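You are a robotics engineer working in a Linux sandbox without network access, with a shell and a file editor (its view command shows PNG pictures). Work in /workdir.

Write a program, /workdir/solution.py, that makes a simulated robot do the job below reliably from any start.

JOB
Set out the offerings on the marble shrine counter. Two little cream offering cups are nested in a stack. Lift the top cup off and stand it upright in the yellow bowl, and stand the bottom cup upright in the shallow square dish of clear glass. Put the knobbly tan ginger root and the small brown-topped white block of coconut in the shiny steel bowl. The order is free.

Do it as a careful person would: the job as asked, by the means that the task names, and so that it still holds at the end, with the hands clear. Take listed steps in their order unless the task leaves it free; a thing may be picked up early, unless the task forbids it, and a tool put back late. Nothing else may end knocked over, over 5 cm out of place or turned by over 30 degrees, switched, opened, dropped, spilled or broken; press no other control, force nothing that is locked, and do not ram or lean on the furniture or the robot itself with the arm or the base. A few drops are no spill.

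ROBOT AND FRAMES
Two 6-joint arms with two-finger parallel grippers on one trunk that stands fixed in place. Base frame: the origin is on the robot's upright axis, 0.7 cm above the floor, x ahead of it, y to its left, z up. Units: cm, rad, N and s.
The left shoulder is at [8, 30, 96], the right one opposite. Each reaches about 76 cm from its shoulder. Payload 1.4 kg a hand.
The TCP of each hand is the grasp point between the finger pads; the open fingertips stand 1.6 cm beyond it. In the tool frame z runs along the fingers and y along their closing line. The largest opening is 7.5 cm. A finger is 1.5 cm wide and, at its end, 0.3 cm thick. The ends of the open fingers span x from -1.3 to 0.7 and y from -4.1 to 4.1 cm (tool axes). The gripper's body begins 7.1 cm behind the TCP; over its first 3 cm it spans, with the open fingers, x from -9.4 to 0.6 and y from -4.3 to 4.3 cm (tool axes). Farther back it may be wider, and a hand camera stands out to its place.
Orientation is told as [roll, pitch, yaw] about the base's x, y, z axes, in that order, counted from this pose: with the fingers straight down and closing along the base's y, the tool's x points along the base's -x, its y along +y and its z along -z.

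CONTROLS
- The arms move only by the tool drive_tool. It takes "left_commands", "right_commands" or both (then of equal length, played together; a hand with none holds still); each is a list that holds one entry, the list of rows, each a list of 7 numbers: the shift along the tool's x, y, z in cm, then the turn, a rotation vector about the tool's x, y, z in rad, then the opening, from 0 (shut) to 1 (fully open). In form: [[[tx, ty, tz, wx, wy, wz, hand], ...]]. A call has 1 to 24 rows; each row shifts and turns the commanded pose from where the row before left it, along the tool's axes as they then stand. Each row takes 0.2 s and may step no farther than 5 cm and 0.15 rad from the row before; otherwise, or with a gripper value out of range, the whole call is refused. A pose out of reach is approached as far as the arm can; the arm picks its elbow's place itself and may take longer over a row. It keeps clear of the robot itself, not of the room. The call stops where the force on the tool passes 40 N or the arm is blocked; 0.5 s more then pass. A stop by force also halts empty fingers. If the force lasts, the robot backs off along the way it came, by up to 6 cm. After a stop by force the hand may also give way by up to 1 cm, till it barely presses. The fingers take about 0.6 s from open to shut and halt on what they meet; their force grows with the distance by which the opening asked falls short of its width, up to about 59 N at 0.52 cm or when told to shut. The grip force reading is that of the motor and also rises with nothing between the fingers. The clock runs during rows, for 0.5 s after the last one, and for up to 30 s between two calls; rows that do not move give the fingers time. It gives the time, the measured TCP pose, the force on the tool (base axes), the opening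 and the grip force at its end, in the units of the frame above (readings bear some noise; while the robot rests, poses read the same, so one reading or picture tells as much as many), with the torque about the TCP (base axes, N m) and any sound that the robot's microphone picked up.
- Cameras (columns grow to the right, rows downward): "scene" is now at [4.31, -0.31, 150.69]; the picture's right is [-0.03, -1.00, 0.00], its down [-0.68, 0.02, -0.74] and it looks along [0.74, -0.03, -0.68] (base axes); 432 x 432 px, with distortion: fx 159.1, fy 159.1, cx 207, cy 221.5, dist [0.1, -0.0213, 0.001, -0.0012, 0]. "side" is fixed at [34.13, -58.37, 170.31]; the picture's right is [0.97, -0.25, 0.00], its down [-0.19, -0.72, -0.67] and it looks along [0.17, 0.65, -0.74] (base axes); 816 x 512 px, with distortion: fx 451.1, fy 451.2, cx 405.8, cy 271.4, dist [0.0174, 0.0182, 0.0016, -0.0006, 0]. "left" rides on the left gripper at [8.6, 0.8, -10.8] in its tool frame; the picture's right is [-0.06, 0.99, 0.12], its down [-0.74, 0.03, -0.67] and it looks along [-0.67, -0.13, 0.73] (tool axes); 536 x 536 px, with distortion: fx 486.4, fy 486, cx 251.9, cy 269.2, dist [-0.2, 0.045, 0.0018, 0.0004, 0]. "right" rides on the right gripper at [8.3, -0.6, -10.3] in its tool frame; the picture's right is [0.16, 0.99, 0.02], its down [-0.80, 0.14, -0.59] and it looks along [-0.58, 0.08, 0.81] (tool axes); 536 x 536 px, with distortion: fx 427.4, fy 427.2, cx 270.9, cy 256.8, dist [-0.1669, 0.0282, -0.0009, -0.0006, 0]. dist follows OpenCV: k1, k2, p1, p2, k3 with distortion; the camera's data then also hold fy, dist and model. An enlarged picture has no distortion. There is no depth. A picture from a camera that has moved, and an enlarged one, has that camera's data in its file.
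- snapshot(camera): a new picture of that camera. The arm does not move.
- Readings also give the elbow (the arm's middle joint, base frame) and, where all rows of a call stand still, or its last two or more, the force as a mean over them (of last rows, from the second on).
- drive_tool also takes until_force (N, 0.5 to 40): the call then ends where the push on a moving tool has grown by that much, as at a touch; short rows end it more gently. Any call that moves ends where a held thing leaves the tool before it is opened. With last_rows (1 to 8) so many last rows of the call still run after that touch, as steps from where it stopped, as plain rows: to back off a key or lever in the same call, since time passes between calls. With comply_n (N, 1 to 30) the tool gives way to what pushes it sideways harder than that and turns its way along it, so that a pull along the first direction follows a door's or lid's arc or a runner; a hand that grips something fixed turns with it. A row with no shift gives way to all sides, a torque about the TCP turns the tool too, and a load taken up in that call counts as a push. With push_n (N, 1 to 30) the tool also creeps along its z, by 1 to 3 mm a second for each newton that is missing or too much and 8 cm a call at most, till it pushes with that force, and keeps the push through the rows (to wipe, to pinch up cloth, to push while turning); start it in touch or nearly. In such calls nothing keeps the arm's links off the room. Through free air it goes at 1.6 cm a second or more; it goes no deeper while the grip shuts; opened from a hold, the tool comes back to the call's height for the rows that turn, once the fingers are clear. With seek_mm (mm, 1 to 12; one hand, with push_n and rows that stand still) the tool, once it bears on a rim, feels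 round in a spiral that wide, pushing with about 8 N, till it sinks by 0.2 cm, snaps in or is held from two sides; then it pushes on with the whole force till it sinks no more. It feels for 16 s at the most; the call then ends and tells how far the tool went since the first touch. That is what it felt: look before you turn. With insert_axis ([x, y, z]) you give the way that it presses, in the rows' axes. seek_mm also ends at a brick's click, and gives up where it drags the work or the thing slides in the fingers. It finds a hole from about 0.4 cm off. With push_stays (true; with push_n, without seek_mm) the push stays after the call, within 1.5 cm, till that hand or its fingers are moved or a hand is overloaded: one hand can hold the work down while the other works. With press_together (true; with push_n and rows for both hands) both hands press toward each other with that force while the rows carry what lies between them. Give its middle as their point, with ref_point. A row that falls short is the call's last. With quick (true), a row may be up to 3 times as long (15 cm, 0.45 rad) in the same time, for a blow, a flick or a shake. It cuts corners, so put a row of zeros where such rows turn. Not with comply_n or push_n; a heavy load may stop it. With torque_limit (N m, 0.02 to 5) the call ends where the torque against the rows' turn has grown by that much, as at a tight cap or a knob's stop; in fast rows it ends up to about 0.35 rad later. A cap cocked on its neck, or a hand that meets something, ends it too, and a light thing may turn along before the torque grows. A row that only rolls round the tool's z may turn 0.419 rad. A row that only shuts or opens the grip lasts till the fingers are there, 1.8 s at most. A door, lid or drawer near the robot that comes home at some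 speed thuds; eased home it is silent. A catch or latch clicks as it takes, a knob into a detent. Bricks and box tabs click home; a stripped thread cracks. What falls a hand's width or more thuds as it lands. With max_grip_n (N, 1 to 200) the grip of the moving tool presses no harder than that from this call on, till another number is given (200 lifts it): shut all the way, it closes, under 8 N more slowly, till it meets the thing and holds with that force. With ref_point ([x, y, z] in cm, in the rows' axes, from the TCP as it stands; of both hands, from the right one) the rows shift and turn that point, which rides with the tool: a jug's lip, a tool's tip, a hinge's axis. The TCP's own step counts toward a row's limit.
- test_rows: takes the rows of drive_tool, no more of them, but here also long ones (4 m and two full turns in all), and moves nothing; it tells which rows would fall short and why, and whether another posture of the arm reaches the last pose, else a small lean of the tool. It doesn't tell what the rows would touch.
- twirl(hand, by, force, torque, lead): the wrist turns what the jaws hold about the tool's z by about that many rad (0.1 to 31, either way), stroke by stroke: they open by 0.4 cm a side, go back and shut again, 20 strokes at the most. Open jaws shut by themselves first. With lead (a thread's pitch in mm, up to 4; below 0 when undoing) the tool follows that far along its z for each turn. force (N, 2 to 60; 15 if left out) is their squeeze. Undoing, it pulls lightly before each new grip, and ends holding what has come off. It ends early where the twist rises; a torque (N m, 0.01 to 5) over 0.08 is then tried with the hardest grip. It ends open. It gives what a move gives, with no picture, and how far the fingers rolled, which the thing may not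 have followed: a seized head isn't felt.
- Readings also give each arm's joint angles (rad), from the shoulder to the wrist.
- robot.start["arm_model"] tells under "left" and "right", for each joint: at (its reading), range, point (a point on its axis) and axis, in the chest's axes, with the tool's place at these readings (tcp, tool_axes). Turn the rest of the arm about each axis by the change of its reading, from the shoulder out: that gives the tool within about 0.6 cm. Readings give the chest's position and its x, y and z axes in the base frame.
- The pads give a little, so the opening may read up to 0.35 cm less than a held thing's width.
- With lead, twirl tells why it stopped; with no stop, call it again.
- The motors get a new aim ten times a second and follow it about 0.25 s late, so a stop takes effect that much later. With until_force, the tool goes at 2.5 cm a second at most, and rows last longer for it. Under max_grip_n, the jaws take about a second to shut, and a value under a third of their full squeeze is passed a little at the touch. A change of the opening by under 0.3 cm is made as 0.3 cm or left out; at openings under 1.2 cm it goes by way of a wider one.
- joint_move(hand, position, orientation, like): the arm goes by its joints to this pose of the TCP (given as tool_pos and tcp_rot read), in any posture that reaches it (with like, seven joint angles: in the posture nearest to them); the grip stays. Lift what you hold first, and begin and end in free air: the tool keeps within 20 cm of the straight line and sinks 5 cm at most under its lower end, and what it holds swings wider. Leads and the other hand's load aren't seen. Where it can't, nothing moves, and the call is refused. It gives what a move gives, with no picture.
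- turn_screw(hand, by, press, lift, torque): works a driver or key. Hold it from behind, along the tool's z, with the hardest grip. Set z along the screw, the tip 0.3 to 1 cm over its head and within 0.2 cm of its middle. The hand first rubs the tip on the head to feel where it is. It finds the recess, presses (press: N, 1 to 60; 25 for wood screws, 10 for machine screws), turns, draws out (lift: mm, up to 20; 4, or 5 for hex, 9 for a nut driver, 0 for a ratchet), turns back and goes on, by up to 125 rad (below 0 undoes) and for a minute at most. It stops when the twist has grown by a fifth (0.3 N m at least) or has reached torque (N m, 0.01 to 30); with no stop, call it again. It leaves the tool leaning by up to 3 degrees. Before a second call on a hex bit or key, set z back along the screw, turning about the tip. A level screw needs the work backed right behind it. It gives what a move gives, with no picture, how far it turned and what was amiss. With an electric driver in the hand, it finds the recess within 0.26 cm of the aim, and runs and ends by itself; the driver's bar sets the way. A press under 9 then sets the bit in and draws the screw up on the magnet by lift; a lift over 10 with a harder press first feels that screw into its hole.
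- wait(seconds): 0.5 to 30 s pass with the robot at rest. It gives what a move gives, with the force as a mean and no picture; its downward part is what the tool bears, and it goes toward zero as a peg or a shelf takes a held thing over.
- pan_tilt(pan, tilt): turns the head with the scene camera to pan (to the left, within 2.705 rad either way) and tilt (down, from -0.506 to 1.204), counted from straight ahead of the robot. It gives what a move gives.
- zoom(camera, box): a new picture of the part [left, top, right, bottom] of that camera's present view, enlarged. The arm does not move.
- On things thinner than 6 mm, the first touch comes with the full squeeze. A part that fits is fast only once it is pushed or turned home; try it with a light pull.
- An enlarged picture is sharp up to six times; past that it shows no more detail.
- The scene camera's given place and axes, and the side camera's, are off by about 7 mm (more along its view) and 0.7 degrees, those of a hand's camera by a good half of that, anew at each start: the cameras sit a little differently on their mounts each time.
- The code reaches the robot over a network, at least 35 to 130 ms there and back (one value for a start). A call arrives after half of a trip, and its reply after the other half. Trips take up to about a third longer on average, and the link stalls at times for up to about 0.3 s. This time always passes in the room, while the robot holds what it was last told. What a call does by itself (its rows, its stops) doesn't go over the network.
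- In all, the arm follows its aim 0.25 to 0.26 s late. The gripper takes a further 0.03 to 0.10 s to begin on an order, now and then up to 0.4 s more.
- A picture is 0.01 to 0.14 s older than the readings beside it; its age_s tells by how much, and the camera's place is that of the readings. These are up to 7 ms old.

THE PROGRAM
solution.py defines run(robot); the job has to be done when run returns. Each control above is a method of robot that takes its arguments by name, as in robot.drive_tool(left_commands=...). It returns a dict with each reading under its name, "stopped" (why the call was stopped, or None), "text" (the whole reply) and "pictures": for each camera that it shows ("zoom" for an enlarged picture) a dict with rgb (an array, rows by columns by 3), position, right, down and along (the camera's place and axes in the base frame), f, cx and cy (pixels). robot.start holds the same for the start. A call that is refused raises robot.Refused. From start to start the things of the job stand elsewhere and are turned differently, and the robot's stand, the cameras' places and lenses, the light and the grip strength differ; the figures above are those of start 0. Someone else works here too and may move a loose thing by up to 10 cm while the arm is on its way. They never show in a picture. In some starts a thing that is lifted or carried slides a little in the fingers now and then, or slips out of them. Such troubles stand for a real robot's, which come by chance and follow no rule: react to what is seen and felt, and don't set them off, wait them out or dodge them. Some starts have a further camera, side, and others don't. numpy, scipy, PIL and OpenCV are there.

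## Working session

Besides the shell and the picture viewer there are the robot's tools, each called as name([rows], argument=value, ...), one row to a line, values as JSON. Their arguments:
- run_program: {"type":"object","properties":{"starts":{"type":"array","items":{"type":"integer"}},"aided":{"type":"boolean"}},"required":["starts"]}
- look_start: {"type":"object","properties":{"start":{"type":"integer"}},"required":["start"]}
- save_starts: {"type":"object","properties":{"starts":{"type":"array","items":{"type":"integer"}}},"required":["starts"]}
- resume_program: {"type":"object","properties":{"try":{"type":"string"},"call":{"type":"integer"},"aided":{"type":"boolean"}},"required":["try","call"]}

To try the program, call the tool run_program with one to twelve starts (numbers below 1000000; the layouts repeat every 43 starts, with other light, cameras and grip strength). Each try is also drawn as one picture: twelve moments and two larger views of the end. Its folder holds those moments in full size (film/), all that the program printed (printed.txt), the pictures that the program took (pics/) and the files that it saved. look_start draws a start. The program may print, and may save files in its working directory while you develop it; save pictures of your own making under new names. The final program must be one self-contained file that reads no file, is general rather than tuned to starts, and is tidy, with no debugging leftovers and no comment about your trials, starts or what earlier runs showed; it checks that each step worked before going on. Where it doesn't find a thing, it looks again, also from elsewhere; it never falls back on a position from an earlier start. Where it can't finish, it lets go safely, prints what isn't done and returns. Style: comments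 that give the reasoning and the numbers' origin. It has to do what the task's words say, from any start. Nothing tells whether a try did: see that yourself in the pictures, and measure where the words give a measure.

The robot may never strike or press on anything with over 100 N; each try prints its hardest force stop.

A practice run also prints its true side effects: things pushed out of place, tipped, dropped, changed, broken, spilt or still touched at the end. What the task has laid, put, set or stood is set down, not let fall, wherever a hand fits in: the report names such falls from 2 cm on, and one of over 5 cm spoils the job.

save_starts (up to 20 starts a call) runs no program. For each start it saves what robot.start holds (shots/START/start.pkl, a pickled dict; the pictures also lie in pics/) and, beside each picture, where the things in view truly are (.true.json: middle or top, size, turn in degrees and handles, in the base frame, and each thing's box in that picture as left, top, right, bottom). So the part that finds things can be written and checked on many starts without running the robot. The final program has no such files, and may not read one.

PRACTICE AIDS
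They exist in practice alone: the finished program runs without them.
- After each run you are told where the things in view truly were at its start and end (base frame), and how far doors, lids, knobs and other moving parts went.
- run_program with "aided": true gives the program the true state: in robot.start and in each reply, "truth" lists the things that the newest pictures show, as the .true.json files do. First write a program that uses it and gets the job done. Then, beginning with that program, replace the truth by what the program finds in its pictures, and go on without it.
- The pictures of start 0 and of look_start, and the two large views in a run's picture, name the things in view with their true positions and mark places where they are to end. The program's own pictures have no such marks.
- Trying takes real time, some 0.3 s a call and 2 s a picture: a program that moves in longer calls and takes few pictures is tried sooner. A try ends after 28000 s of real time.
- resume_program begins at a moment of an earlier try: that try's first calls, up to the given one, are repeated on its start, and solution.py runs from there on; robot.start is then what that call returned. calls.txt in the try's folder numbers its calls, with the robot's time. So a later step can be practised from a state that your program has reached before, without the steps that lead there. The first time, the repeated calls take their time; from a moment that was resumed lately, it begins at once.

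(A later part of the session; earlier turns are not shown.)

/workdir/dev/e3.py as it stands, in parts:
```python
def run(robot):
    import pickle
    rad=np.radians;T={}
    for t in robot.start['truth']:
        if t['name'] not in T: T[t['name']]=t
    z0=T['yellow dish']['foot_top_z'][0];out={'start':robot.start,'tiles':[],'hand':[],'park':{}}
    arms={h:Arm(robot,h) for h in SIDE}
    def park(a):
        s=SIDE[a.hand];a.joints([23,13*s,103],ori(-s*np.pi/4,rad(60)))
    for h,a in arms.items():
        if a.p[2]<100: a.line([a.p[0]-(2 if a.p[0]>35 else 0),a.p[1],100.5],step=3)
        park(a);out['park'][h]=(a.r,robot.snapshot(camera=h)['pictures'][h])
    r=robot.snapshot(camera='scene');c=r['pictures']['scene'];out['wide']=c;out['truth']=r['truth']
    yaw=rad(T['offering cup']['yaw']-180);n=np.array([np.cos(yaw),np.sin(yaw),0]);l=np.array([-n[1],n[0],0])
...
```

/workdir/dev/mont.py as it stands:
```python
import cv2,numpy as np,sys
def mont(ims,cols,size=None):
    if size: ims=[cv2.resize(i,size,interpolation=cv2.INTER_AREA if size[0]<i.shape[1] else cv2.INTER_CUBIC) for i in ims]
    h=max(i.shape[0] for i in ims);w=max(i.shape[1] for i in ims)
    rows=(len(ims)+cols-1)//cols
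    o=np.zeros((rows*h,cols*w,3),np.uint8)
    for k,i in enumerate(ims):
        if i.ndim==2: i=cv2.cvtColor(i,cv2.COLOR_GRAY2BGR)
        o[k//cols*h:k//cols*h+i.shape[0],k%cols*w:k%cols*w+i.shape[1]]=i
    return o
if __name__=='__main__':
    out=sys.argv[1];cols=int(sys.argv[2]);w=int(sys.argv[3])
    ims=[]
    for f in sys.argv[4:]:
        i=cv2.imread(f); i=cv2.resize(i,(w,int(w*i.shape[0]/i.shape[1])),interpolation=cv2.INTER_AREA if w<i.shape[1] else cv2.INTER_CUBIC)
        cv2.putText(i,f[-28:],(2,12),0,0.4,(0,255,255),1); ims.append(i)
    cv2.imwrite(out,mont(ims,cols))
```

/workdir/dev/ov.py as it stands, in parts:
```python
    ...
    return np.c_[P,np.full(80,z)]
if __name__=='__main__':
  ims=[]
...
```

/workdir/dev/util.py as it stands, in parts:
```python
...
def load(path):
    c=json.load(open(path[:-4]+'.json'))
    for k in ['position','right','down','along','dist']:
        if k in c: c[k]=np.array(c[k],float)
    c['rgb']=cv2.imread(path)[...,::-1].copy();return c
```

```bash
cd /workdir/dev; mkdir -p parts; cat > parts/00_head.py <<'E'
"""Set out the offerings on the shrine counter."""
import itertools

import cv2
import numpy as np
from scipy import ndimage
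from scipy.optimize import least_squares
from scipy.spatial.transform import Rotation

UP = np.array([0.0, 0.0, 1.0])


def turn(vector):
    """Rotation matrix (or matrices) of a rotation vector."""
    return Rotation.from_rotvec(vector).as_matrix()


def turn_vector(matrix):
    return Rotation.from_matrix(matrix).as_rotvec()


def heading(angle):
    """Level unit vector(s) at this angle from the base's x."""
    return np.stack([np.cos(angle), np.sin(angle), np.zeros_like(angle)], -1)


def unit(v):
    return v / np.maximum(np.linalg.norm(v, axis=-1, keepdims=True), 1e-9)


def blur(image, sigma):
    return cv2.GaussianBlur(image, (0, 0), sigma)


def grow(mask, pixels):
    """The mask widened by so many pixels."""
    return cv2.distanceTransform((~mask).astype(np.uint8), cv2.DIST_L2, 3) <= pixels


def sample(image, uv):
    """Bilinear values of an image at pixel places of any shape; 0 outside it."""
    flat = np.nan_to_num(uv).reshape(-1, uv.shape[-2], 2).clip(-9e3, 9e3).astype(np.float32)
    values = cv2.remap(image, flat, None, cv2.INTER_LINEAR)
    return values.reshape(uv.shape[:-1] + image.shape[2:])


E
cat > parts/10_picture.py <<'E'
# ------------------------------------------------------------------ pictures

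class Picture:
    """An image with its camera. `axes` holds right, down and along as columns."""

    def __init__(self, rgb, position, axes, focal, centre, dist=None):
        self.rgb = np.asarray(rgb, np.float32)
        self.position = np.array(position, float)
        self.axes = np.array(axes, float)
        self.focal = np.array(focal, float)
        self.centre = np.array(centre, float)
        self.dist = np.zeros(5) if dist is None else np.array(dist, float)
        self.valid = np.ones(self.rgb.shape[:2], bool)

    @classmethod
    def of(cls, data):
        axes = np.column_stack([data["right"], data["down"], data["along"]])
        return cls(data["rgb"], data["position"], axes, [data["f"], data.get("fy", data["f"])],
                   [data["cx"], data["cy"]], data.get("dist"))

    def pixels(self):
        rows, columns = self.rgb.shape[:2]
        return np.stack(np.meshgrid(np.arange(columns), np.arange(rows)), -1).astype(float)

    def project(self, points):
        local = (points - self.position) @ self.axes
        depth = np.maximum(local[..., 2], 1e-3)
        x, y = local[..., 0] / depth, local[..., 1] / depth
        if self.dist.any():
            k1, k2, p1, p2, k3 = self.dist
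            # The lens polynomial folds back far outside the image, so it is cut off there.
            r2 = np.minimum(x * x + y * y, 3.0)
            gain = 1 + r2 * (k1 + r2 * (k2 + r2 * k3))
            x, y = (x * gain + 2 * p1 * x * y + p2 * (r2 + 2 * x * x),
                    y * gain + 2 * p2 * x * y + p1 * (r2 + 2 * y * y))
        return np.stack([x, y], -1) * self.focal + self.centre

    def rays(self, uv):
        xy = (np.asarray(uv, float) - self.centre) / self.focal
        if self.dist.any():
            xy = cv2.undistortPoints(xy.reshape(-1, 1, 2), np.eye(3), self.dist).reshape(xy.shape)
        return np.concatenate([xy, np.ones_like(xy[..., :1])], -1) @ self.axes.T

    def on_level(self, uv, z):
        """Where the rays through these pixels come down to the height z."""
        rays = self.rays(uv)
        return self.position + rays * (z - self.position[2]) / np.minimum(rays[..., 2:], -1e-3)


def top_view(pictures, middle, yaw, extent, scale):
    """Pictures from one place, redrawn as one that looks straight down.

    `yaw` is the heading of its upward direction; it spans `extent` cm about `middle`
    at `scale` pixels a cm. Level circles and squares keep their shape in it.
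    """
    columns, rows = (int(e * scale) for e in extent)
    axes = np.column_stack([heading(yaw - np.pi / 2), -heading(yaw), -UP])
    local = (middle - pictures[0].position) @ axes
    view = Picture(np.zeros((rows, columns, 3)), pictures[0].position, axes, [local[2] * scale] * 2,
                   np.array([columns, rows]) / 2 - local[:2] * scale)
    points = view.on_level(view.pixels(), middle[2])
    total = np.full((rows, columns), 1e-6, np.float32)
    for picture in pictures:
        uv = picture.project(points)
        border = np.minimum(uv, np.array(picture.rgb.shape[1::-1]) - 1 - uv).min(-1)
        weight = np.clip(border - 1, 0, 60).astype(np.float32) ** 2  # fade, so seams make no edges
        view.rgb += sample(picture.rgb, uv) * weight[..., None]
        total += weight
    view.rgb /= total[..., None]
    view.valid = total > 0.5
    return view


E
cat > lib.py <<'E'
import glob,pickle,os,sys,time
_D=os.path.dirname(os.path.abspath(__file__))
for _f in sorted(glob.glob(_D+'/parts/*.py')): exec(compile(open(_f).read(),_f,'exec'))
from mont import mont
np.set_printoptions(precision=2,suppress=True,linewidth=160)
NAMES={'offering cup':'cup','yellow dish':'yellow','glass ashtray':'glass','fresh ginger root':'ginger','weighing bowl':'steel','dried coconut piece':'coconut'}
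def logs(pat='006_*'):
    for f in sorted(glob.glob(f'/workdir/runs/{pat}/log.pkl')):
        yield int(f.split('start')[1].split('/')[0]),pickle.load(open(f,'rb'))
def tr(truth):
    T={}
    for t in truth: T.setdefault(NAMES.get(t['name'],t['name']),t)
    return T
def bgr(rgb): return np.clip(rgb,0,255).astype(np.uint8)[...,::-1].copy()
E
cat > v1.py <<'E'
from lib import *
A=[];B=[]
for s,L in logs():
    T=tr(L['truth']);yaw=np.radians(T['cup']['yaw']-180)
    o=np.array(T['cup']['centre']);o[2]=95
    v=top_view([Picture.of(t) for t in L['tiles']],o+9*heading(yaw),yaw,(140,50),10)
    A.append(cv2.resize(bgr(v.rgb),None,fx=.66,fy=.66,interpolation=cv2.INTER_AREA))
    pan=L['start']['head pan, tilt'][0]
    v=top_view([Picture.of(L['wide'])],np.array([0,0,95])+65*heading(pan),pan,(150,100),3);B.append(bgr(v.rgb))
    print(s,[int(t['f']) for t in L['tiles']],round(np.degrees(pan)),(T['cup']['yaw'])%360-180,T['cup']['size'],T['steel']['size'])
cv2.imwrite('m.png',mont(A,2));cv2.imwrite('m2.png',mont(B,4))
E
python3 v1.py
```

```text
43 [900, 778, 968, 924, 737] 2 6.0 [4.8, 4.6, 3.6] [13.2, 12.6, 5.6]
44 [654, 812, 881, 749, 624] -4 -6.0 [4.8, 4.6, 3.6] [13.2, 12.6, 5.6]
45 [761, 740, 886, 811, 731] 32 43.0 [4.8, 4.6, 3.6] [13.2, 12.6, 5.6]
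46 [663, 773, 895, 774, 789] -8 -6.0 [4.8, 4.6, 3.6] [13.2, 12.6, 5.6]
47 [780, 799, 971, 907, 691] -8 -4.0 [4.8, 4.6, 3.6] [13.2, 12.6, 5.6]
48 [826, 731, 907, 823, 758] -8 0.0 [4.8, 4.6, 3.6] [13.2, 12.6, 5.6]
49 [598, 744, 884, 762, 663] -4 -1.0 [4.8, 4.6, 3.6] [13.2, 12.6, 5.6]
50 [661, 886, 946, 778, 658] 4 -1.0 [4.8, 4.6, 3.6] [13.2, 12.6, 5.6]
51 [922, 793, 1003, 964, 720] -8 -5.0 [4.8, 4.6, 3.6] [13.2, 12.6, 5.6]
52 [727, 795, 932, 844, 784] -2 1.0 [4.8, 4.6, 3.6] [13.2, 12.6, 5.6]
54 [873, 941, 1018, 855, 727] 2 -4.0 [4.8, 4.6, 3.6] [13.2, 12.6, 5.6]
58 [749, 829, 1014, 927, 814] -56 -52.0 [4.8, 4.6, 3.6] [13.2, 12.6, 5.6]
```

View /workdir/dev/m.png

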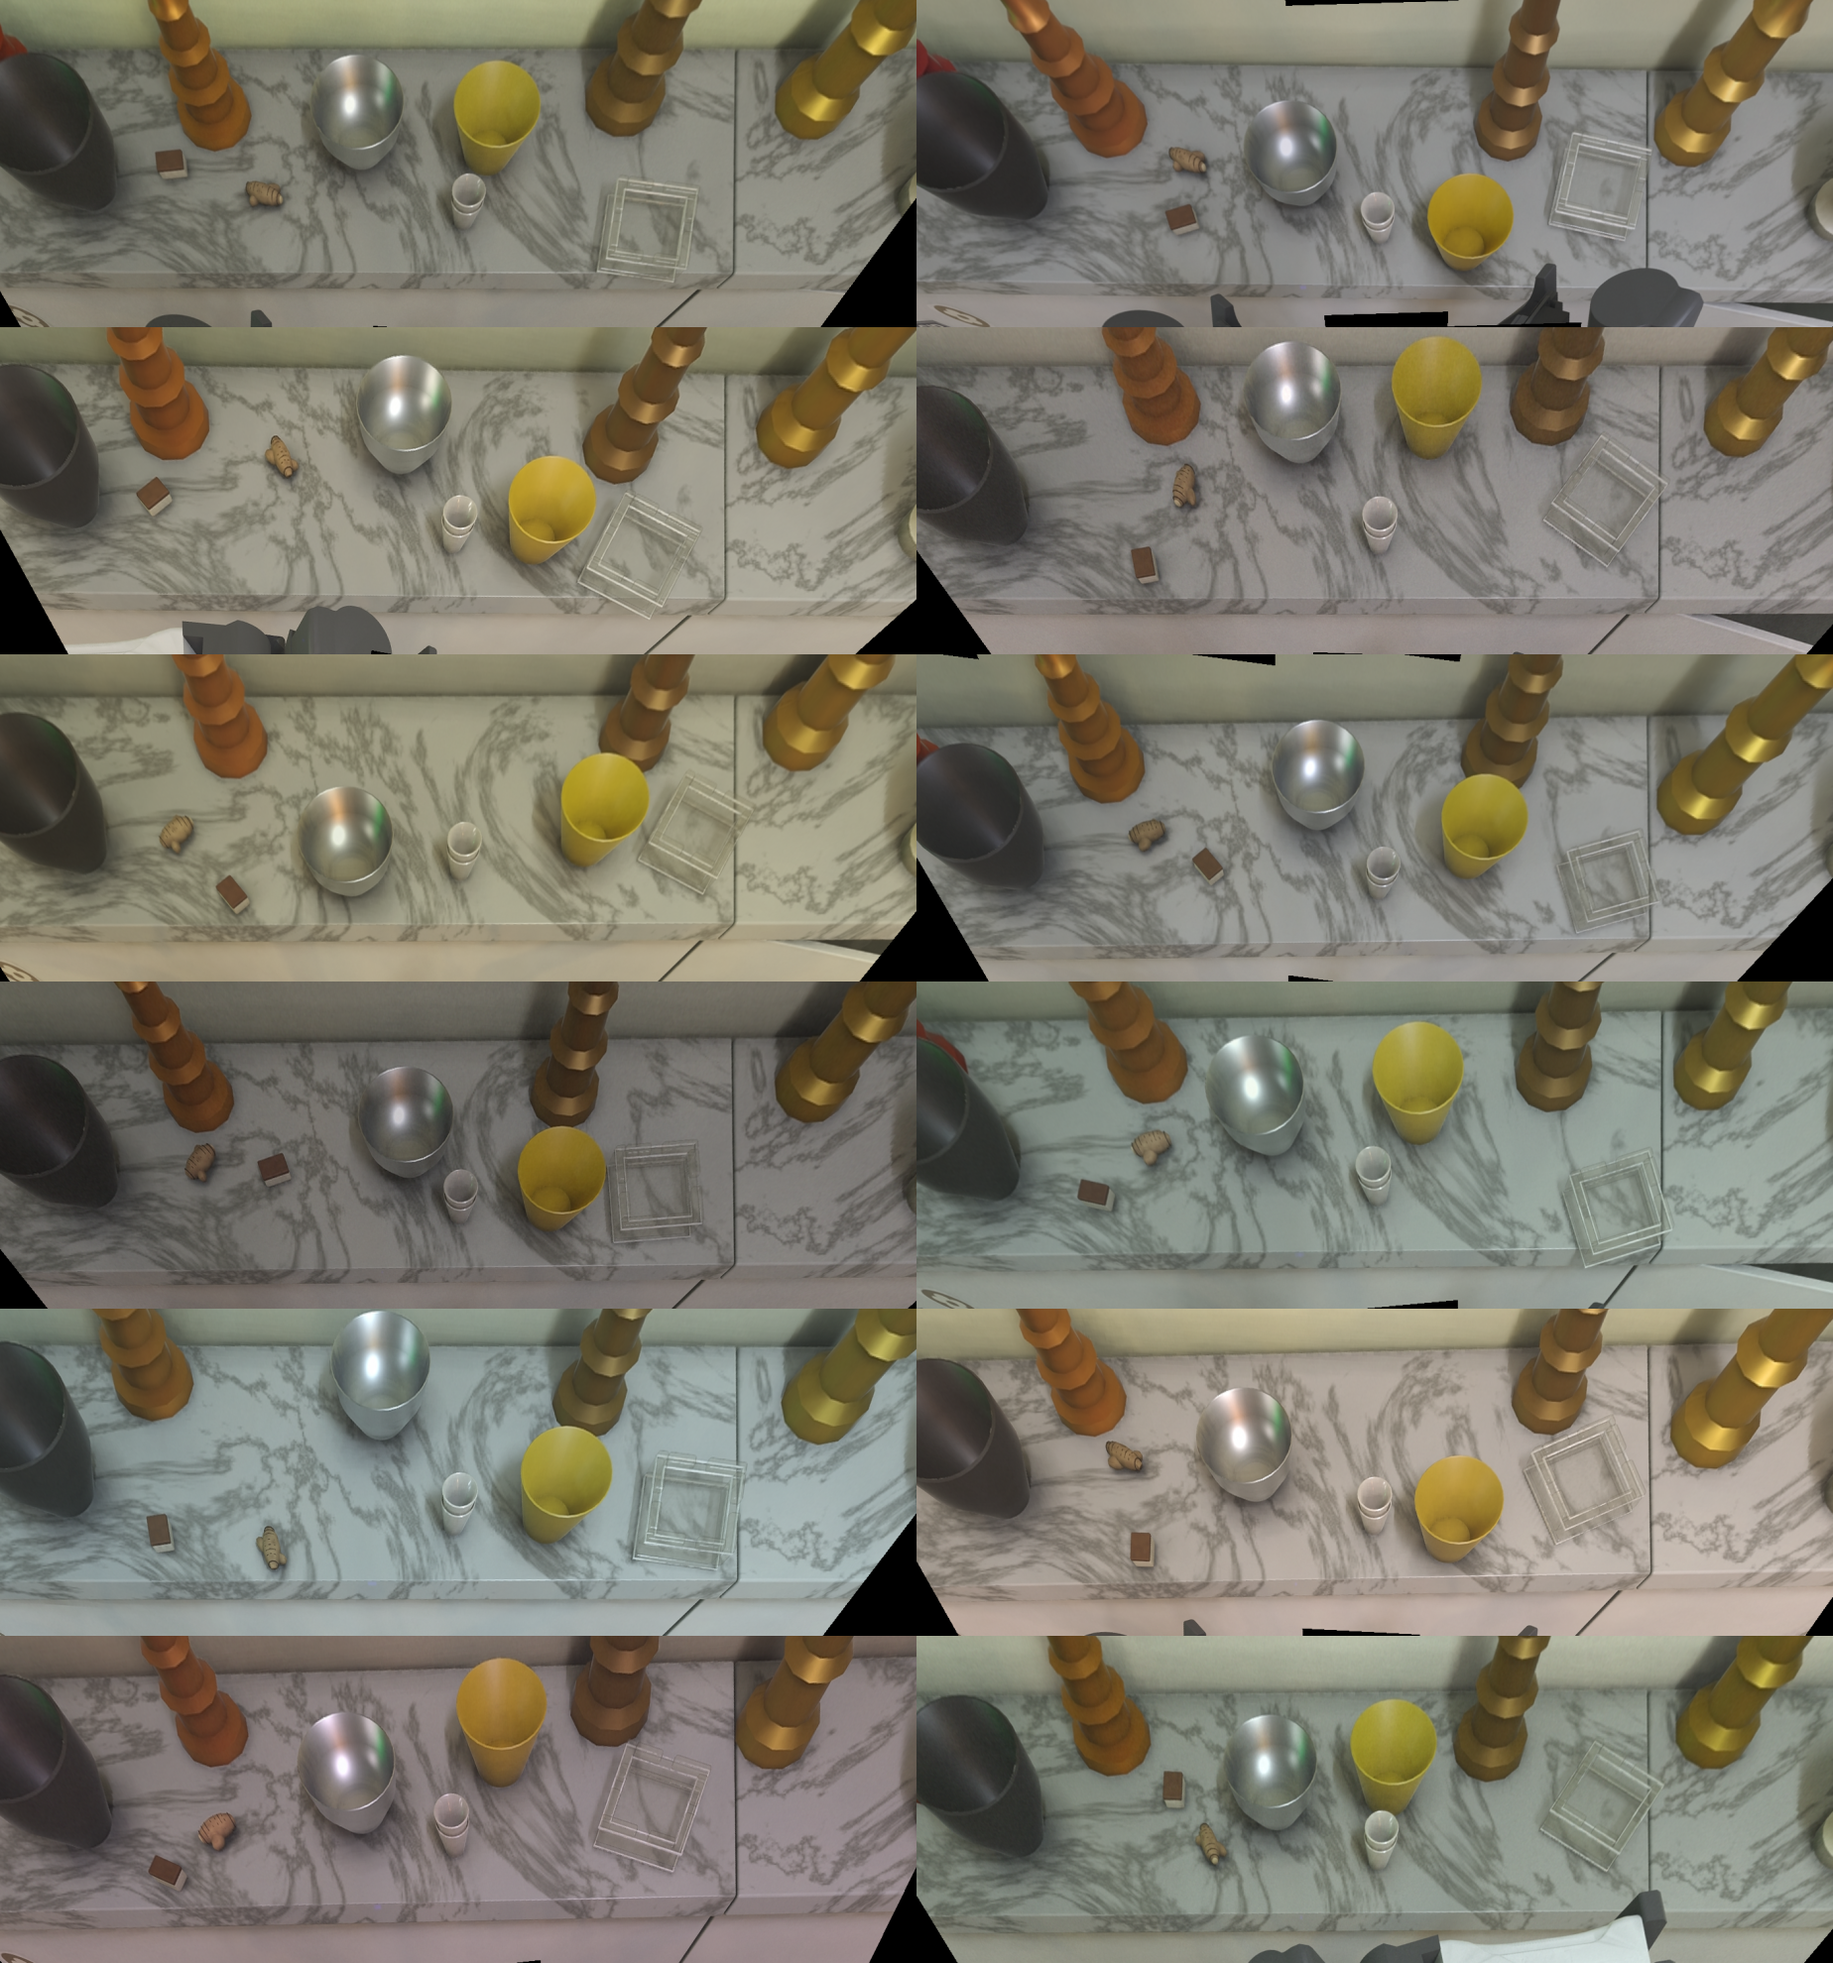

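View /workdir/dev/m2.png

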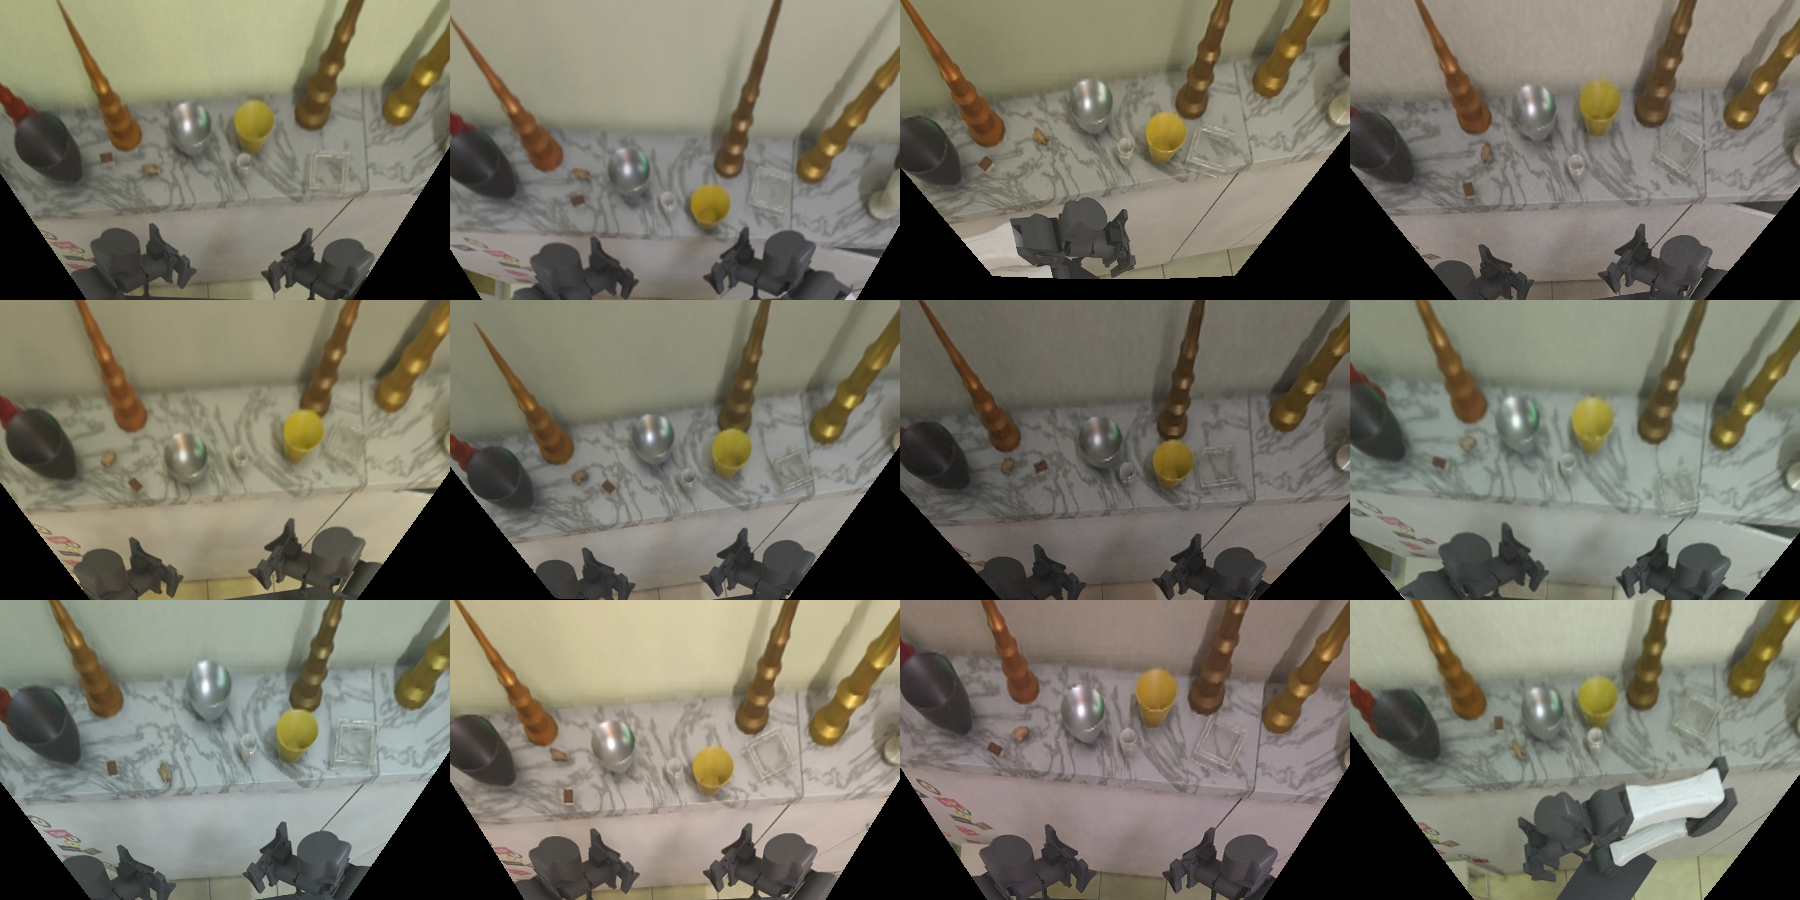

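```bash
cd /workdir/dev; cat > v2.py <<'E'
from lib import *
A=[]
for s,L in logs():
    T=tr(L['truth']);yaw=np.radians(T['cup']['yaw']-180)
    o=np.array(T['cup']['centre']);o[2]=95
    tiles=[Picture.of(t) for t in L['tiles']]
    v=top_view(tiles,o+9*heading(yaw),yaw,(100,26),10)
    w=np.median(v.rgb.reshape(-1,3),0)
    line=f'{s} {w}'
    for k in ['ginger','coconut','yellow','pagoda ornament']:
        if k not in T: continue
        c=np.array(T[k]['centre']);c[2]=min(c[2],99)
        u=top_view(tiles,c,yaw,(7,7),10);lg=np.log((blur(u.rgb,1)+3)/w);a=lg[...,0]-lg[...,1];b=lg[...,1]-lg[...,2]
        m=(a+b)>.25
        line+=f' | {k[:3]} {m.sum():4d} {np.median(a[m]):.2f} {np.median(b[m]):.2f} L{np.median(lg[m,1]):.2f}'
    lg=np.log((blur(v.rgb,1)+3)/w);print(line,np.percentile(lg[...,0]-lg[...,2],[5,75,80]))
    if s in (43,47,51):
        for k,e in [('cup',11),('steel',22),('glass',20),('ginger',9),('coconut',9)]:
            u=top_view(tiles,np.array(T[k]['centre']),yaw,(e,e),380/e);A.append(bgr(u.rgb/w*170))
cv2.imwrite('m.png',mont(A,5))
E
python3 v2.py
```

```text
43 [122.25 120.69 107.44] | gin 1454 0.15 0.19 L-0.20 | coc 1149 0.24 0.17 L-0.60 | yel 4824 0.11 0.93 L-0.04 [-0.06 -0.    0.02]
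44 [127.44 125.81 120.72] | gin 1035 0.17 0.23 L-0.22 | coc 1115 0.27 0.19 L-0.61 | yel 4900 0.19 1.25 L-0.00 | pag 4470 0.24 0.34 L-0.60 [-0.06 -0.    0.07]
45 [145.05 140.48 122.64] | gin 1522 0.18 0.26 L-0.21 | coc 1238 0.28 0.23 L-0.61 | yel 4805 0.17 0.99 L-0.08 [-0.07 -0.    0.05]
46 [129.6  126.1  122.14] | gin 1547 0.17 0.24 L-0.26 | coc 1230 0.26 0.23 L-0.58 | yel 4891 0.13 0.97 L-0.09 [-0.03  0.01  0.02]
47 [146.04 142.25 115.78] | gin 1594 0.14 0.19 L-0.22 | coc 1156 0.28 0.15 L-0.64 | yel 4798 0.13 1.06 L-0.13 [-0.06 -0.    0.02]
48 [128.85 128.79 120.22] | gin 1389 0.15 0.23 L-0.32 | coc 1098 0.23 0.21 L-0.57 | yel 4900 0.12 1.01 L-0.05 [-0.07  0.    0.06]
49 [104.76 100.94  94.48] | gin 1572 0.19 0.18 L-0.31 | coc 1163 0.26 0.10 L-0.62 | yel 4900 0.18 1.07 L-0.04 [-0.07 -0.01  0.02]
50 [130.59 139.75 130.39] | gin 1713 0.17 0.17 L-0.21 | coc 1142 0.26 0.12 L-0.72 | yel 4841 0.14 0.86 L-0.08 [-0.04 -0.    0.01]
51 [140.76 152.4  148.8 ] | gin 1442 0.15 0.22 L-0.26 | coc 1035 0.23 0.17 L-0.66 | yel 4869 0.15 0.88 L-0.18 [-0.04  0.    0.01]
52 [161.75 150.59 138.43] | gin 1614 0.14 0.25 L-0.37 | coc 1167 0.24 0.22 L-0.63 | yel 4866 0.14 0.83 L-0.14 [-0.05  0.    0.02]
54 [130.13 118.78 117.26] | gin 1837 0.21 0.20 L-0.17 | coc 1236 0.25 0.18 L-0.65 | yel 4783 0.19 0.69 L-0.16 [-0.06  0.    0.01]
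58 [126.23 132.74 118.66] | gin 1300 0.16 0.22 L-0.22 | coc 1107 0.26 0.18 L-0.57 | yel 4900 0.12 0.94 L-0.00 [-0.06  0.    0.03]
```

View /workdir/dev/m.png

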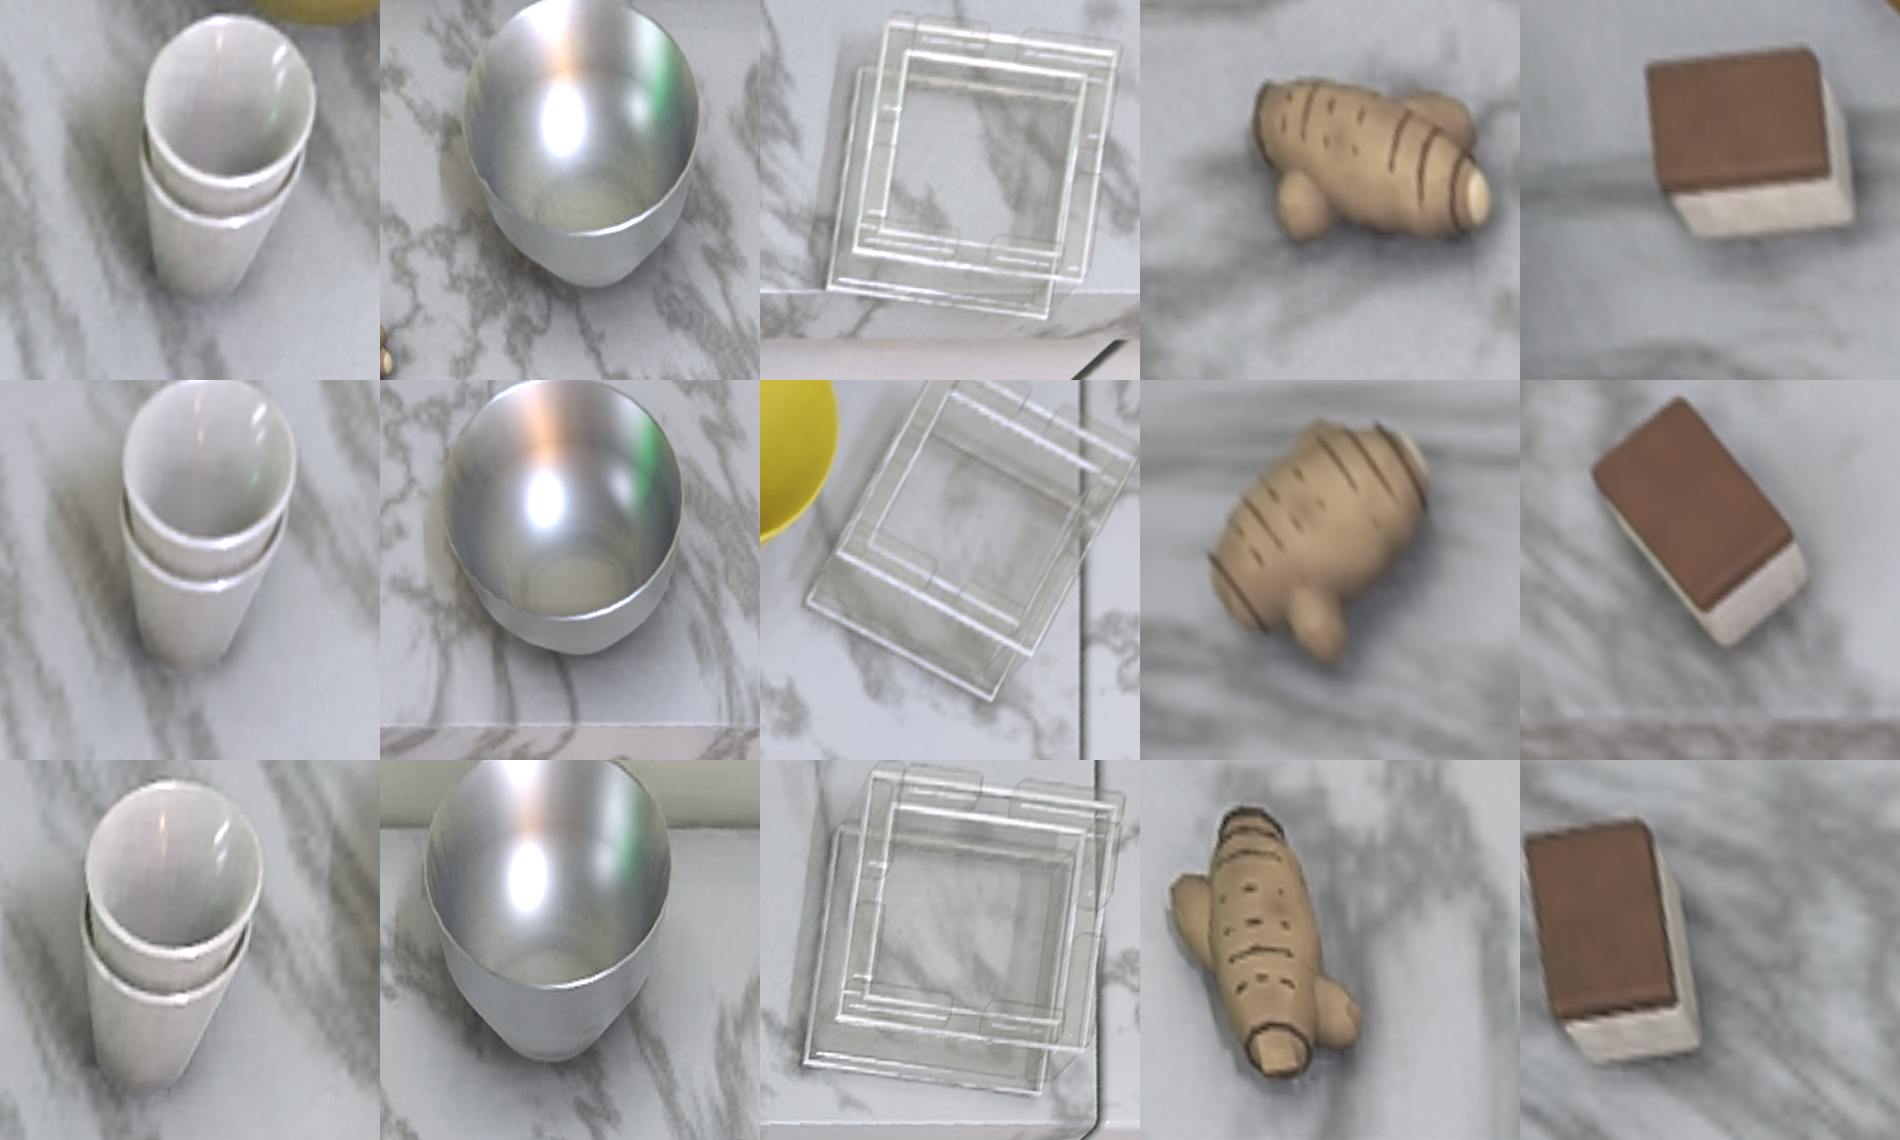

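```bash
cd /workdir/dev; cat > parts/20_shapes.py <<'E'
# -------------------------------------------------------------------- shapes

class Shape:
    """A round or square body, told by (radius, height) pairs in cm.

    wall: the outside, from foot to rim. top: the upper surface, from the axis out to the rim.
    rings: level edges seen all round. arcs: level edges seen on the near side only.
    stretch: length and width, as multiples of the radius.
    """

    def __init__(self, wall, top, rings=(), arcs=(), stretch=(1.0, 1.0), square=False):
        self.wall, self.top = np.array(wall, float), np.array(top, float)
        self.rings, self.arcs, self.square = list(rings), list(arcs), square
        self.stretch = np.array([*stretch, 1.0])
        self.radius, self.height = self.wall[:, 0].max(), self.wall[-1, 1]
        self.floor = self.top[0, 1]

    def ring(self, count):
        """Points on the level ring of radius 1, and its outward normals there."""
        out = heading((np.arange(count) + 0.5) * 2 * np.pi / count)
        if not self.square:
            return out, out
        points = out / np.abs(out).max(1, keepdims=True)
        return points, np.trunc(points * 1.001)

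    def outline(self, eyes):
        """Points, tangents and visibility of the edges seen from these eyes (own frame)."""
        points, out = self.ring(40)
        along = np.cross(UP, out)
        flare = (self.wall[1, 0] - self.wall[0, 0]) / (self.wall[1, 1] - self.wall[0, 1])
        parts = []
        for radius, height in self.rings + self.arcs:
            edge = points * radius + height * UP
            facing = ((eyes[:, None] - edge) * (out - flare * UP)).sum(-1) > 0
            parts.append((edge, along, facing | ((radius, height) in self.rings)))
        if not self.square:
            parts += self.flanks(eyes)
        full = [(np.broadcast_to(p, s.shape + (3,)), np.broadcast_to(t, s.shape + (3,)), s) for p, t, s in parts]
        return [np.concatenate(column, 1) for column in zip(*full)]

    def flanks(self, eyes):
        """The two lines on a round wall along which the sight lines graze it."""
        heights = np.linspace(0.08, 0.92, 12) * self.height
        radii = np.interp(heights, self.wall[:, 1], self.wall[:, 0])
        flares = (np.interp(heights + 0.01, self.wall[:, 1], self.wall[:, 0]) - radii) / 0.01
        cosine = (radii + flares * (eyes[:, 2:] - heights)) / np.hypot(eyes[:, :1], eyes[:, 1:2])
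        parts = []
        for sign in (1, -1):
            out = heading(np.arctan2(eyes[:, 1:2], eyes[:, :1]) + sign * np.arccos(cosine.clip(-1, 1)))
            parts.append((out * radii[:, None] + heights[:, None] * UP, out * flares[:, None] + UP,
                          np.abs(cosine) < 1))
        return parts


SHAPES = {
    "cup": Shape([(1.35, 0), (2.35, 3.6)], [(0, 3.6), (2.35, 3.6)],
                 rings=[(2.25, 3.55)], arcs=[(1.35, 0)], stretch=(1.02, 0.98)),
    "stack": Shape([(1.35, 0), (2.35, 3.6), (2.02, 3.61), (2.35, 4.8)], [(0, 4.8), (2.35, 4.8)],
                   rings=[(2.25, 4.75)], arcs=[(2.25, 3.55), (1.35, 0)], stretch=(1.02, 0.98)),
    "yellow": Shape([(2.9, 0), (5.85, 6.1)], [(0, 0.7), (2.7, 0.7), (5.6, 6.1), (5.85, 6.1)],
                    rings=[(5.78, 6.05)], arcs=[(2.9, 0)], stretch=(1.025, 0.975)),
    "steel": Shape([(2.7, 0), (4.6, 1.5), (5.8, 3.3), (6.45, 5.6)],
                   [(0, 0.7), (3.0, 0.7), (4.4, 1.7), (5.6, 3.4), (6.3, 5.6), (6.45, 5.6)],
                   rings=[(6.4, 5.55)], arcs=[(2.7, 0)], stretch=(1.023, 0.977)),
    "glass": Shape([(6.0, 0), (6.0, 2.6)], [(0, 1.2), (4.7, 1.2), (4.8, 2.6), (6.0, 2.6)],
                   rings=[(5.9, 2.1), (4.8, 2.1), (5.9, 0.1)], square=True),
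    "coconut": Shape([(1.45, 0), (1.45, 1.6)], [(0, 1.6), (1.45, 1.6)],
                     rings=[(1.45, 1.5)], arcs=[(1.45, 0)], stretch=(1.41, 1.0), square=True),
    "ginger": Shape([(0.6, 0), (1.3, 1.1), (0.6, 2.2)], [(0, 2.2), (0.6, 2.2), (1.3, 1.3)], stretch=(2.3, 1.0)),
    "pagoda": Shape([(6.0, 0), (0.5, 40)], [(0, 40), (6.0, 2)]),
    "censer": Shape([(4.2, 0), (7.2, 4.5), (8.0, 9.1)], [(0, 9.1), (8.0, 9.1)]),
}

# A thing's pose vector: its foot's place, its yaw, its lean (a level rotation vector), its scale.
X, Y, Z, YAW, LEAN_X, LEAN_Y, SCALE = range(7)


def attitude(poses):
    """Rotation matrices of pose vectors."""
    lean = np.concatenate([poses[..., LEAN_X:SCALE], np.zeros_like(poses[..., :1])], -1)
    return turn(lean) @ turn(poses[..., YAW, None] * UP)


class Thing:
    """A shape at a pose; `score` tells how well it matched its picture."""

    def __init__(self, kind, place, yaw=0.0, lean=(0.0, 0.0), scale=1.0, score=0.0):
        self.kind, self.shape, self.score = kind, SHAPES[kind], score
        self.pose = np.array([*place, yaw, *lean, scale], float)
        self.place, self.yaw, self.scale = self.pose[:3], yaw, scale
        self.axes = attitude(self.pose)
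        self.middle = self.at_height(self.shape.height / 2)

    def with_pose(self, pose, score=0.0):
        return Thing(self.kind, pose[:3], pose[YAW], pose[LEAN_X:SCALE], pose[SCALE], score)

    def shifted(self, shift):
        return self.with_pose(self.pose + np.r_[shift, 0, 0, 0, 0], self.score)

    def at_height(self, height):
        return self.place + self.axes[:, 2] * height * self.scale

    def surface(self, count=16):
        ring = self.shape.ring(count)[0]
        if self.shape.square:
            ring = np.vstack([ring, list(itertools.product((1, -1), (1, -1), (0,)))])
        points = np.vstack([ring * r + h * UP for r, h in self.shape.wall])
        return self.place + (points * self.shape.stretch * self.scale) @ self.axes.T

    def mask(self, picture):
        return hull_mask(picture, self.surface(32))

    def distance(self, points):
        """Signed distance of points from the body, counted solid under its upper surface."""
        local = (points - self.place) @ self.axes / self.scale
        flat = local[..., :2] / self.shape.stretch[:2]
        reach = np.abs(flat).max(-1) if self.shape.square else np.linalg.norm(flat, axis=-1)
        here = np.stack([reach, local[..., 2]], -1)
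        line = np.vstack([self.shape.top, (self.shape.top[-1, 0], 0), (0, 0)])
        nearest = np.inf
        for a, b in zip(line, line[1:]):
            share = np.clip((here - a) @ (b - a) / ((b - a) @ (b - a)), 0, 1)
            nearest = np.minimum(nearest, np.linalg.norm(here - a - share[..., None] * (b - a), axis=-1))
        inside = (local[..., 2] > 0) & (local[..., 2] < np.interp(reach, *self.shape.top.T, right=0))
        return np.where(inside, -nearest, nearest) * self.scale


def hull_mask(picture, points):
    """The part of a picture that the convex hull of these points covers."""
    mask = np.zeros(picture.rgb.shape[:2], np.uint8)
    points = points[(points - picture.position) @ picture.axes[:, 2] > 0.5]
    if len(points) > 2:
        corners = picture.project(points).clip(-9e3, 9e3).round().astype(np.int32)
        cv2.fillConvexPoly(mask, cv2.convexHull(corners), 1)
    return mask > 0


# ------------------------------------------------------------ outline fitting

def climb(score, start, spread, rounds=9, count=120):
    """Maximise score(vectors) near `start` by drawing samples about the best so far."""
    random = np.random.default_rng(0)
    best, middle, spread = np.array(start, float), np.array(start, float), np.array(spread, float)
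    for _ in range(rounds):
        tries = np.vstack([best, middle, middle + spread * random.standard_normal((count, len(best)))])
        scores = score(tries)
        order = np.argsort(-scores)[:8]
        best = tries[order[0]]
        middle = (best + tries[order[:4]].mean(0)) / 2
        spread = 0.35 * spread + 0.5 * np.sqrt(((tries[order] - middle) ** 2).mean(0))
    return best, float(scores[order[0]])


class Edges:
    """Which way the edges of a picture run, whatever their contrast.

    The field is the colour structure tensor over the edge energy near by, so that the faint rim
    of a cream cup on marble counts about as much as a strong edge, and veins average out to 0.
    """

    def __init__(self, picture, hidden=None, sigma=1.0):
        self.picture = picture
        image = blur(np.log(picture.rgb + 20), sigma)
        gx, gy = (cv2.Sobel(image, -1, *order, scale=1 / 8) for order in ((1, 0), (0, 1)))
        energy = (gx * gx + gy * gy).sum(-1)
        floor = blur(energy, 3 * sigma) + 2 * np.percentile(energy[picture.valid], 30)
        self.sharp = np.dstack([(gx * gx - gy * gy).sum(-1), 2 * (gx * gy).sum(-1)])
        self.sharp /= (energy / 2 + floor)[..., None]
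        seen = ~grow(~picture.valid, 4)
        if hidden is not None:
            seen &= ~hidden
        self.sharp = np.dstack([self.sharp, np.ones_like(energy)]) * seen[..., None]
        self.fields = {}

    def field(self, soft):
        if soft not in self.fields:
            self.fields[soft] = blur(self.sharp, soft)
        return self.fields[soft]

    def support(self, points, tangents, visible, soft):
        """Mean agreement (about 0 by chance, about 1 at best) of 3-D curves with the edges."""
        uv = self.picture.project(points)
        u, v = np.moveaxis(unit(self.picture.project(points + 0.01 * tangents) - uv), -1, 0)
        a, b, seen = np.moveaxis(sample(self.field(soft), uv), -1, 0)
        agreement = ((a * (v * v - u * u) - 2 * b * u * v) * visible).sum(-1)
        # Hidden stretches are excused, but no more than half of an outline.
        return agreement / np.maximum((seen * visible).sum(-1), 0.5 * visible.sum(-1))

    def scores(self, shape, poses, soft=0.8):
        axes, size = attitude(poses), shape.stretch * poses[:, SCALE:]
        eyes = np.einsum("ni,nij->nj", self.picture.position - poses[:, :3], axes) / size
        points, tangents, visible = shape.outline(eyes)
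        frames = (axes * size[:, None]).transpose(0, 2, 1)
        return self.support(points @ frames + poses[:, None, :3], tangents @ frames, visible, soft)

    def fit(self, thing, spread, soft=2.5, count=120):
        """The thing moved to match best; `spread` is how far each pose number may be off."""
        spread = np.array(spread, float)
        pose = thing.pose

        def score(poses, softness):
            stray = ((poses - thing.pose) / np.maximum(spread, 1e-6)) ** 2
            return self.scores(thing.shape, poses, softness) - 0.004 * stray.sum(1)

        for softness, share in ((soft, 1.0), (max(0.8, soft / 3), 0.3)):
            pose, _ = climb(lambda poses: score(poses, softness), pose, spread * share, 7, count)
        return thing.with_pose(pose, float(self.scores(thing.shape, pose[None])[0]))


E
cat > v3.py <<'E'
from lib import *
def draw(im,pic,th,col=(0,0,255),k=1):
    eye=(pic.position-th.place)@th.axes/th.shape.stretch/th.scale
    p,t,v=th.shape.outline(eye[None]);P=th.place+(p[0][v[0]]*th.shape.stretch*th.scale)@th.axes.T
    for u in pic.project(P): cv2.circle(im,tuple(int(x) for x in np.round((u+.5)*k-.5).clip(-999,9999)),1 if k>1.5 else 0,col,-1)
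def crop(pic,th,size=300,pad=1.25,extra=()):
    uv=pic.project(th.surface());c=(uv.min(0)+uv.max(0))/2;h=(uv.max(0)-uv.min(0)).max()/2*pad;k=size/2/h
    M=np.array([[k,0,size/2-k*c[0]],[0,k,size/2-k*c[1]]]);im=bgr(cv2.warpAffine(pic.rgb,M,(size,size),flags=cv2.INTER_CUBIC))
    p2=Picture(im,pic.position,pic.axes,pic.focal*k,pic.centre*k+M[:,2],pic.dist);draw(im,p2,th)
    for e in extra: draw(im,p2,e,(255,0,0))
    cv2.putText(im,f'{th.score:.2f}',(2,12),0,.45,(0,255,255));return im
if __name__=='__main__':
  A=[];FIT={}
  for s,L in logs():
    T=tr(L['truth']);yaw=np.radians(T['cup']['yaw']-180);z0=T['steel']['foot_top_z'][0]
    o=np.array(T['cup']['centre']);o[2]=z0
    v=top_view([Picture.of(t) for t in L['tiles']],o+9*heading(yaw),yaw,(140,50),10);t0=time.time();E=Edges(v)
    line=f'{s}'
    for k in ['stack','yellow','steel','glass','coconut']:
        t=T['cup' if k=='stack' else k];th=Thing(k,[*t['centre'][:2],z0],np.radians(t['yaw']),scale=t['size'][0]/12 if k=='glass' else 1)
        g=np.array([th.pose+[a,b,0,0,0,0,0] for a in np.arange(-4,4,.15) for b in np.arange(-3,3,.15)]);b=g[E.scores(th.shape,g,1.5).argmax()]
        f=E.fit(th.with_pose(b),[.3,.3,0,.1,0,0,.03],1.5);FIT.setdefault(k,[]).append((v,f))
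        line+=f' | {k[:3]} {(f.place-th.place)[:2].round(1)} {f.scale/th.scale:.3f} {f.score:.2f}'
        if s in (43,47,49,51): A.append(crop(v,f,360))
    print(line,round(time.time()-t0,1))
  cv2.imwrite('m.png',mont(A,5))
E
python3 v3.py
```

```text
43 | sta [ 1.  -0.7] 1.011 0.64 | yel [ 0.9 -0.8] 1.013 0.63 | ste [ 1.1 -0.8] 1.006 0.48 | gla [ 1.3 -1. ] 1.020 0.59 | coc [ 0.9 -1. ] 1.020 0.67 0.4
44 | sta [-2.  -0.5] 0.982 0.68 | yel [-2.4 -0.1] 1.007 0.66 | ste [-2.5 -0.9] 0.987 0.60 | gla [-2.   0.4] 0.972 0.59 | coc [-2.3 -1.4] 0.997 0.75 0.4
45 | sta [-0.4  1. ] 1.002 0.67 | yel [-0.6  1. ] 1.005 0.64 | ste [-0.5  0.9] 1.010 0.62 | gla [-0.2  1.2] 0.993 0.64 | coc [-0.2  1.1] 1.024 0.64 0.4
46 | sta [ 0.  -0.6] 1.018 0.67 | yel [-0.3 -0.6] 1.049 0.68 | ste [ 0.  -0.5] 1.033 0.58 | gla [ 0.8 -1.6] 1.009 0.54 | coc [-0.2 -0.4] 1.045 0.74 0.4
47 | sta [ 1.4 -0.4] 1.014 0.62 | yel [ 1.2 -0.4] 1.047 0.72 | ste [1.1 0.1] 1.041 0.58 | gla [ 2.7 -1.5] 1.010 0.56 | coc [ 0.9 -0. ] 1.029 0.69 0.4
48 | sta [-1.3 -0.5] 0.994 0.60 | yel [-1.2 -0.5] 1.017 0.67 | ste [-1.7 -0.3] 1.012 0.55 | gla [-0.4 -1.4] 1.007 0.63 | coc [-2.  -0.7] 1.013 0.74 0.4
49 | sta [-1.1 -0.1] 1.021 0.61 | yel [-1.6 -0. ] 1.057 0.67 | ste [-1.2  0.3] 1.042 0.57 | gla [-0.6 -0.9] 1.029 0.59 | coc [-1.4  0.4] 1.035 0.72 0.4
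50 | sta [ 0.5 -0.4] 1.030 0.63 | yel [ 0.3 -0.5] 1.059 0.70 | ste [ 0.4 -0.1] 1.043 0.57 | gla [ 1.  -1.6] 1.044 0.60 | coc [ 0.1 -0.1] 1.049 0.75 0.4
51 | sta [0.4 0.8] 1.033 0.63 | yel [-0.1  0.7] 1.068 0.68 | ste [0.7 1.2] 1.042 0.56 | gla [ 1.  -0.5] 1.008 0.61 | coc [0.  2.1] 1.069 0.71 0.4
52 | sta [0.2 0.3] 0.999 0.64 | yel [-0.1  0.5] 1.027 0.66 | ste [-0.4  0.1] 1.006 0.58 | gla [0.8 0.2] 1.008 0.56 | coc [-0.4 -0.3] 1.023 0.79 0.4
54 | sta [1.3 0.4] 1.031 0.66 | yel [1.3 0.5] 1.059 0.73 | ste [1.1 0.7] 1.036 0.49 | gla [ 2.3 -0.4] 1.034 0.60 | coc [0.2 0.7] 1.055 0.68 0.4
58 | sta [-0.6  0. ] 0.997 0.67 | yel [-0.6  0.3] 0.996 0.60 | ste [-0.9  0.2] 1.000 0.59 | gla [-0.1 -0.6] 1.005 0.55 | coc [-1.3  0.1] 1.015 0.76 0.4
```

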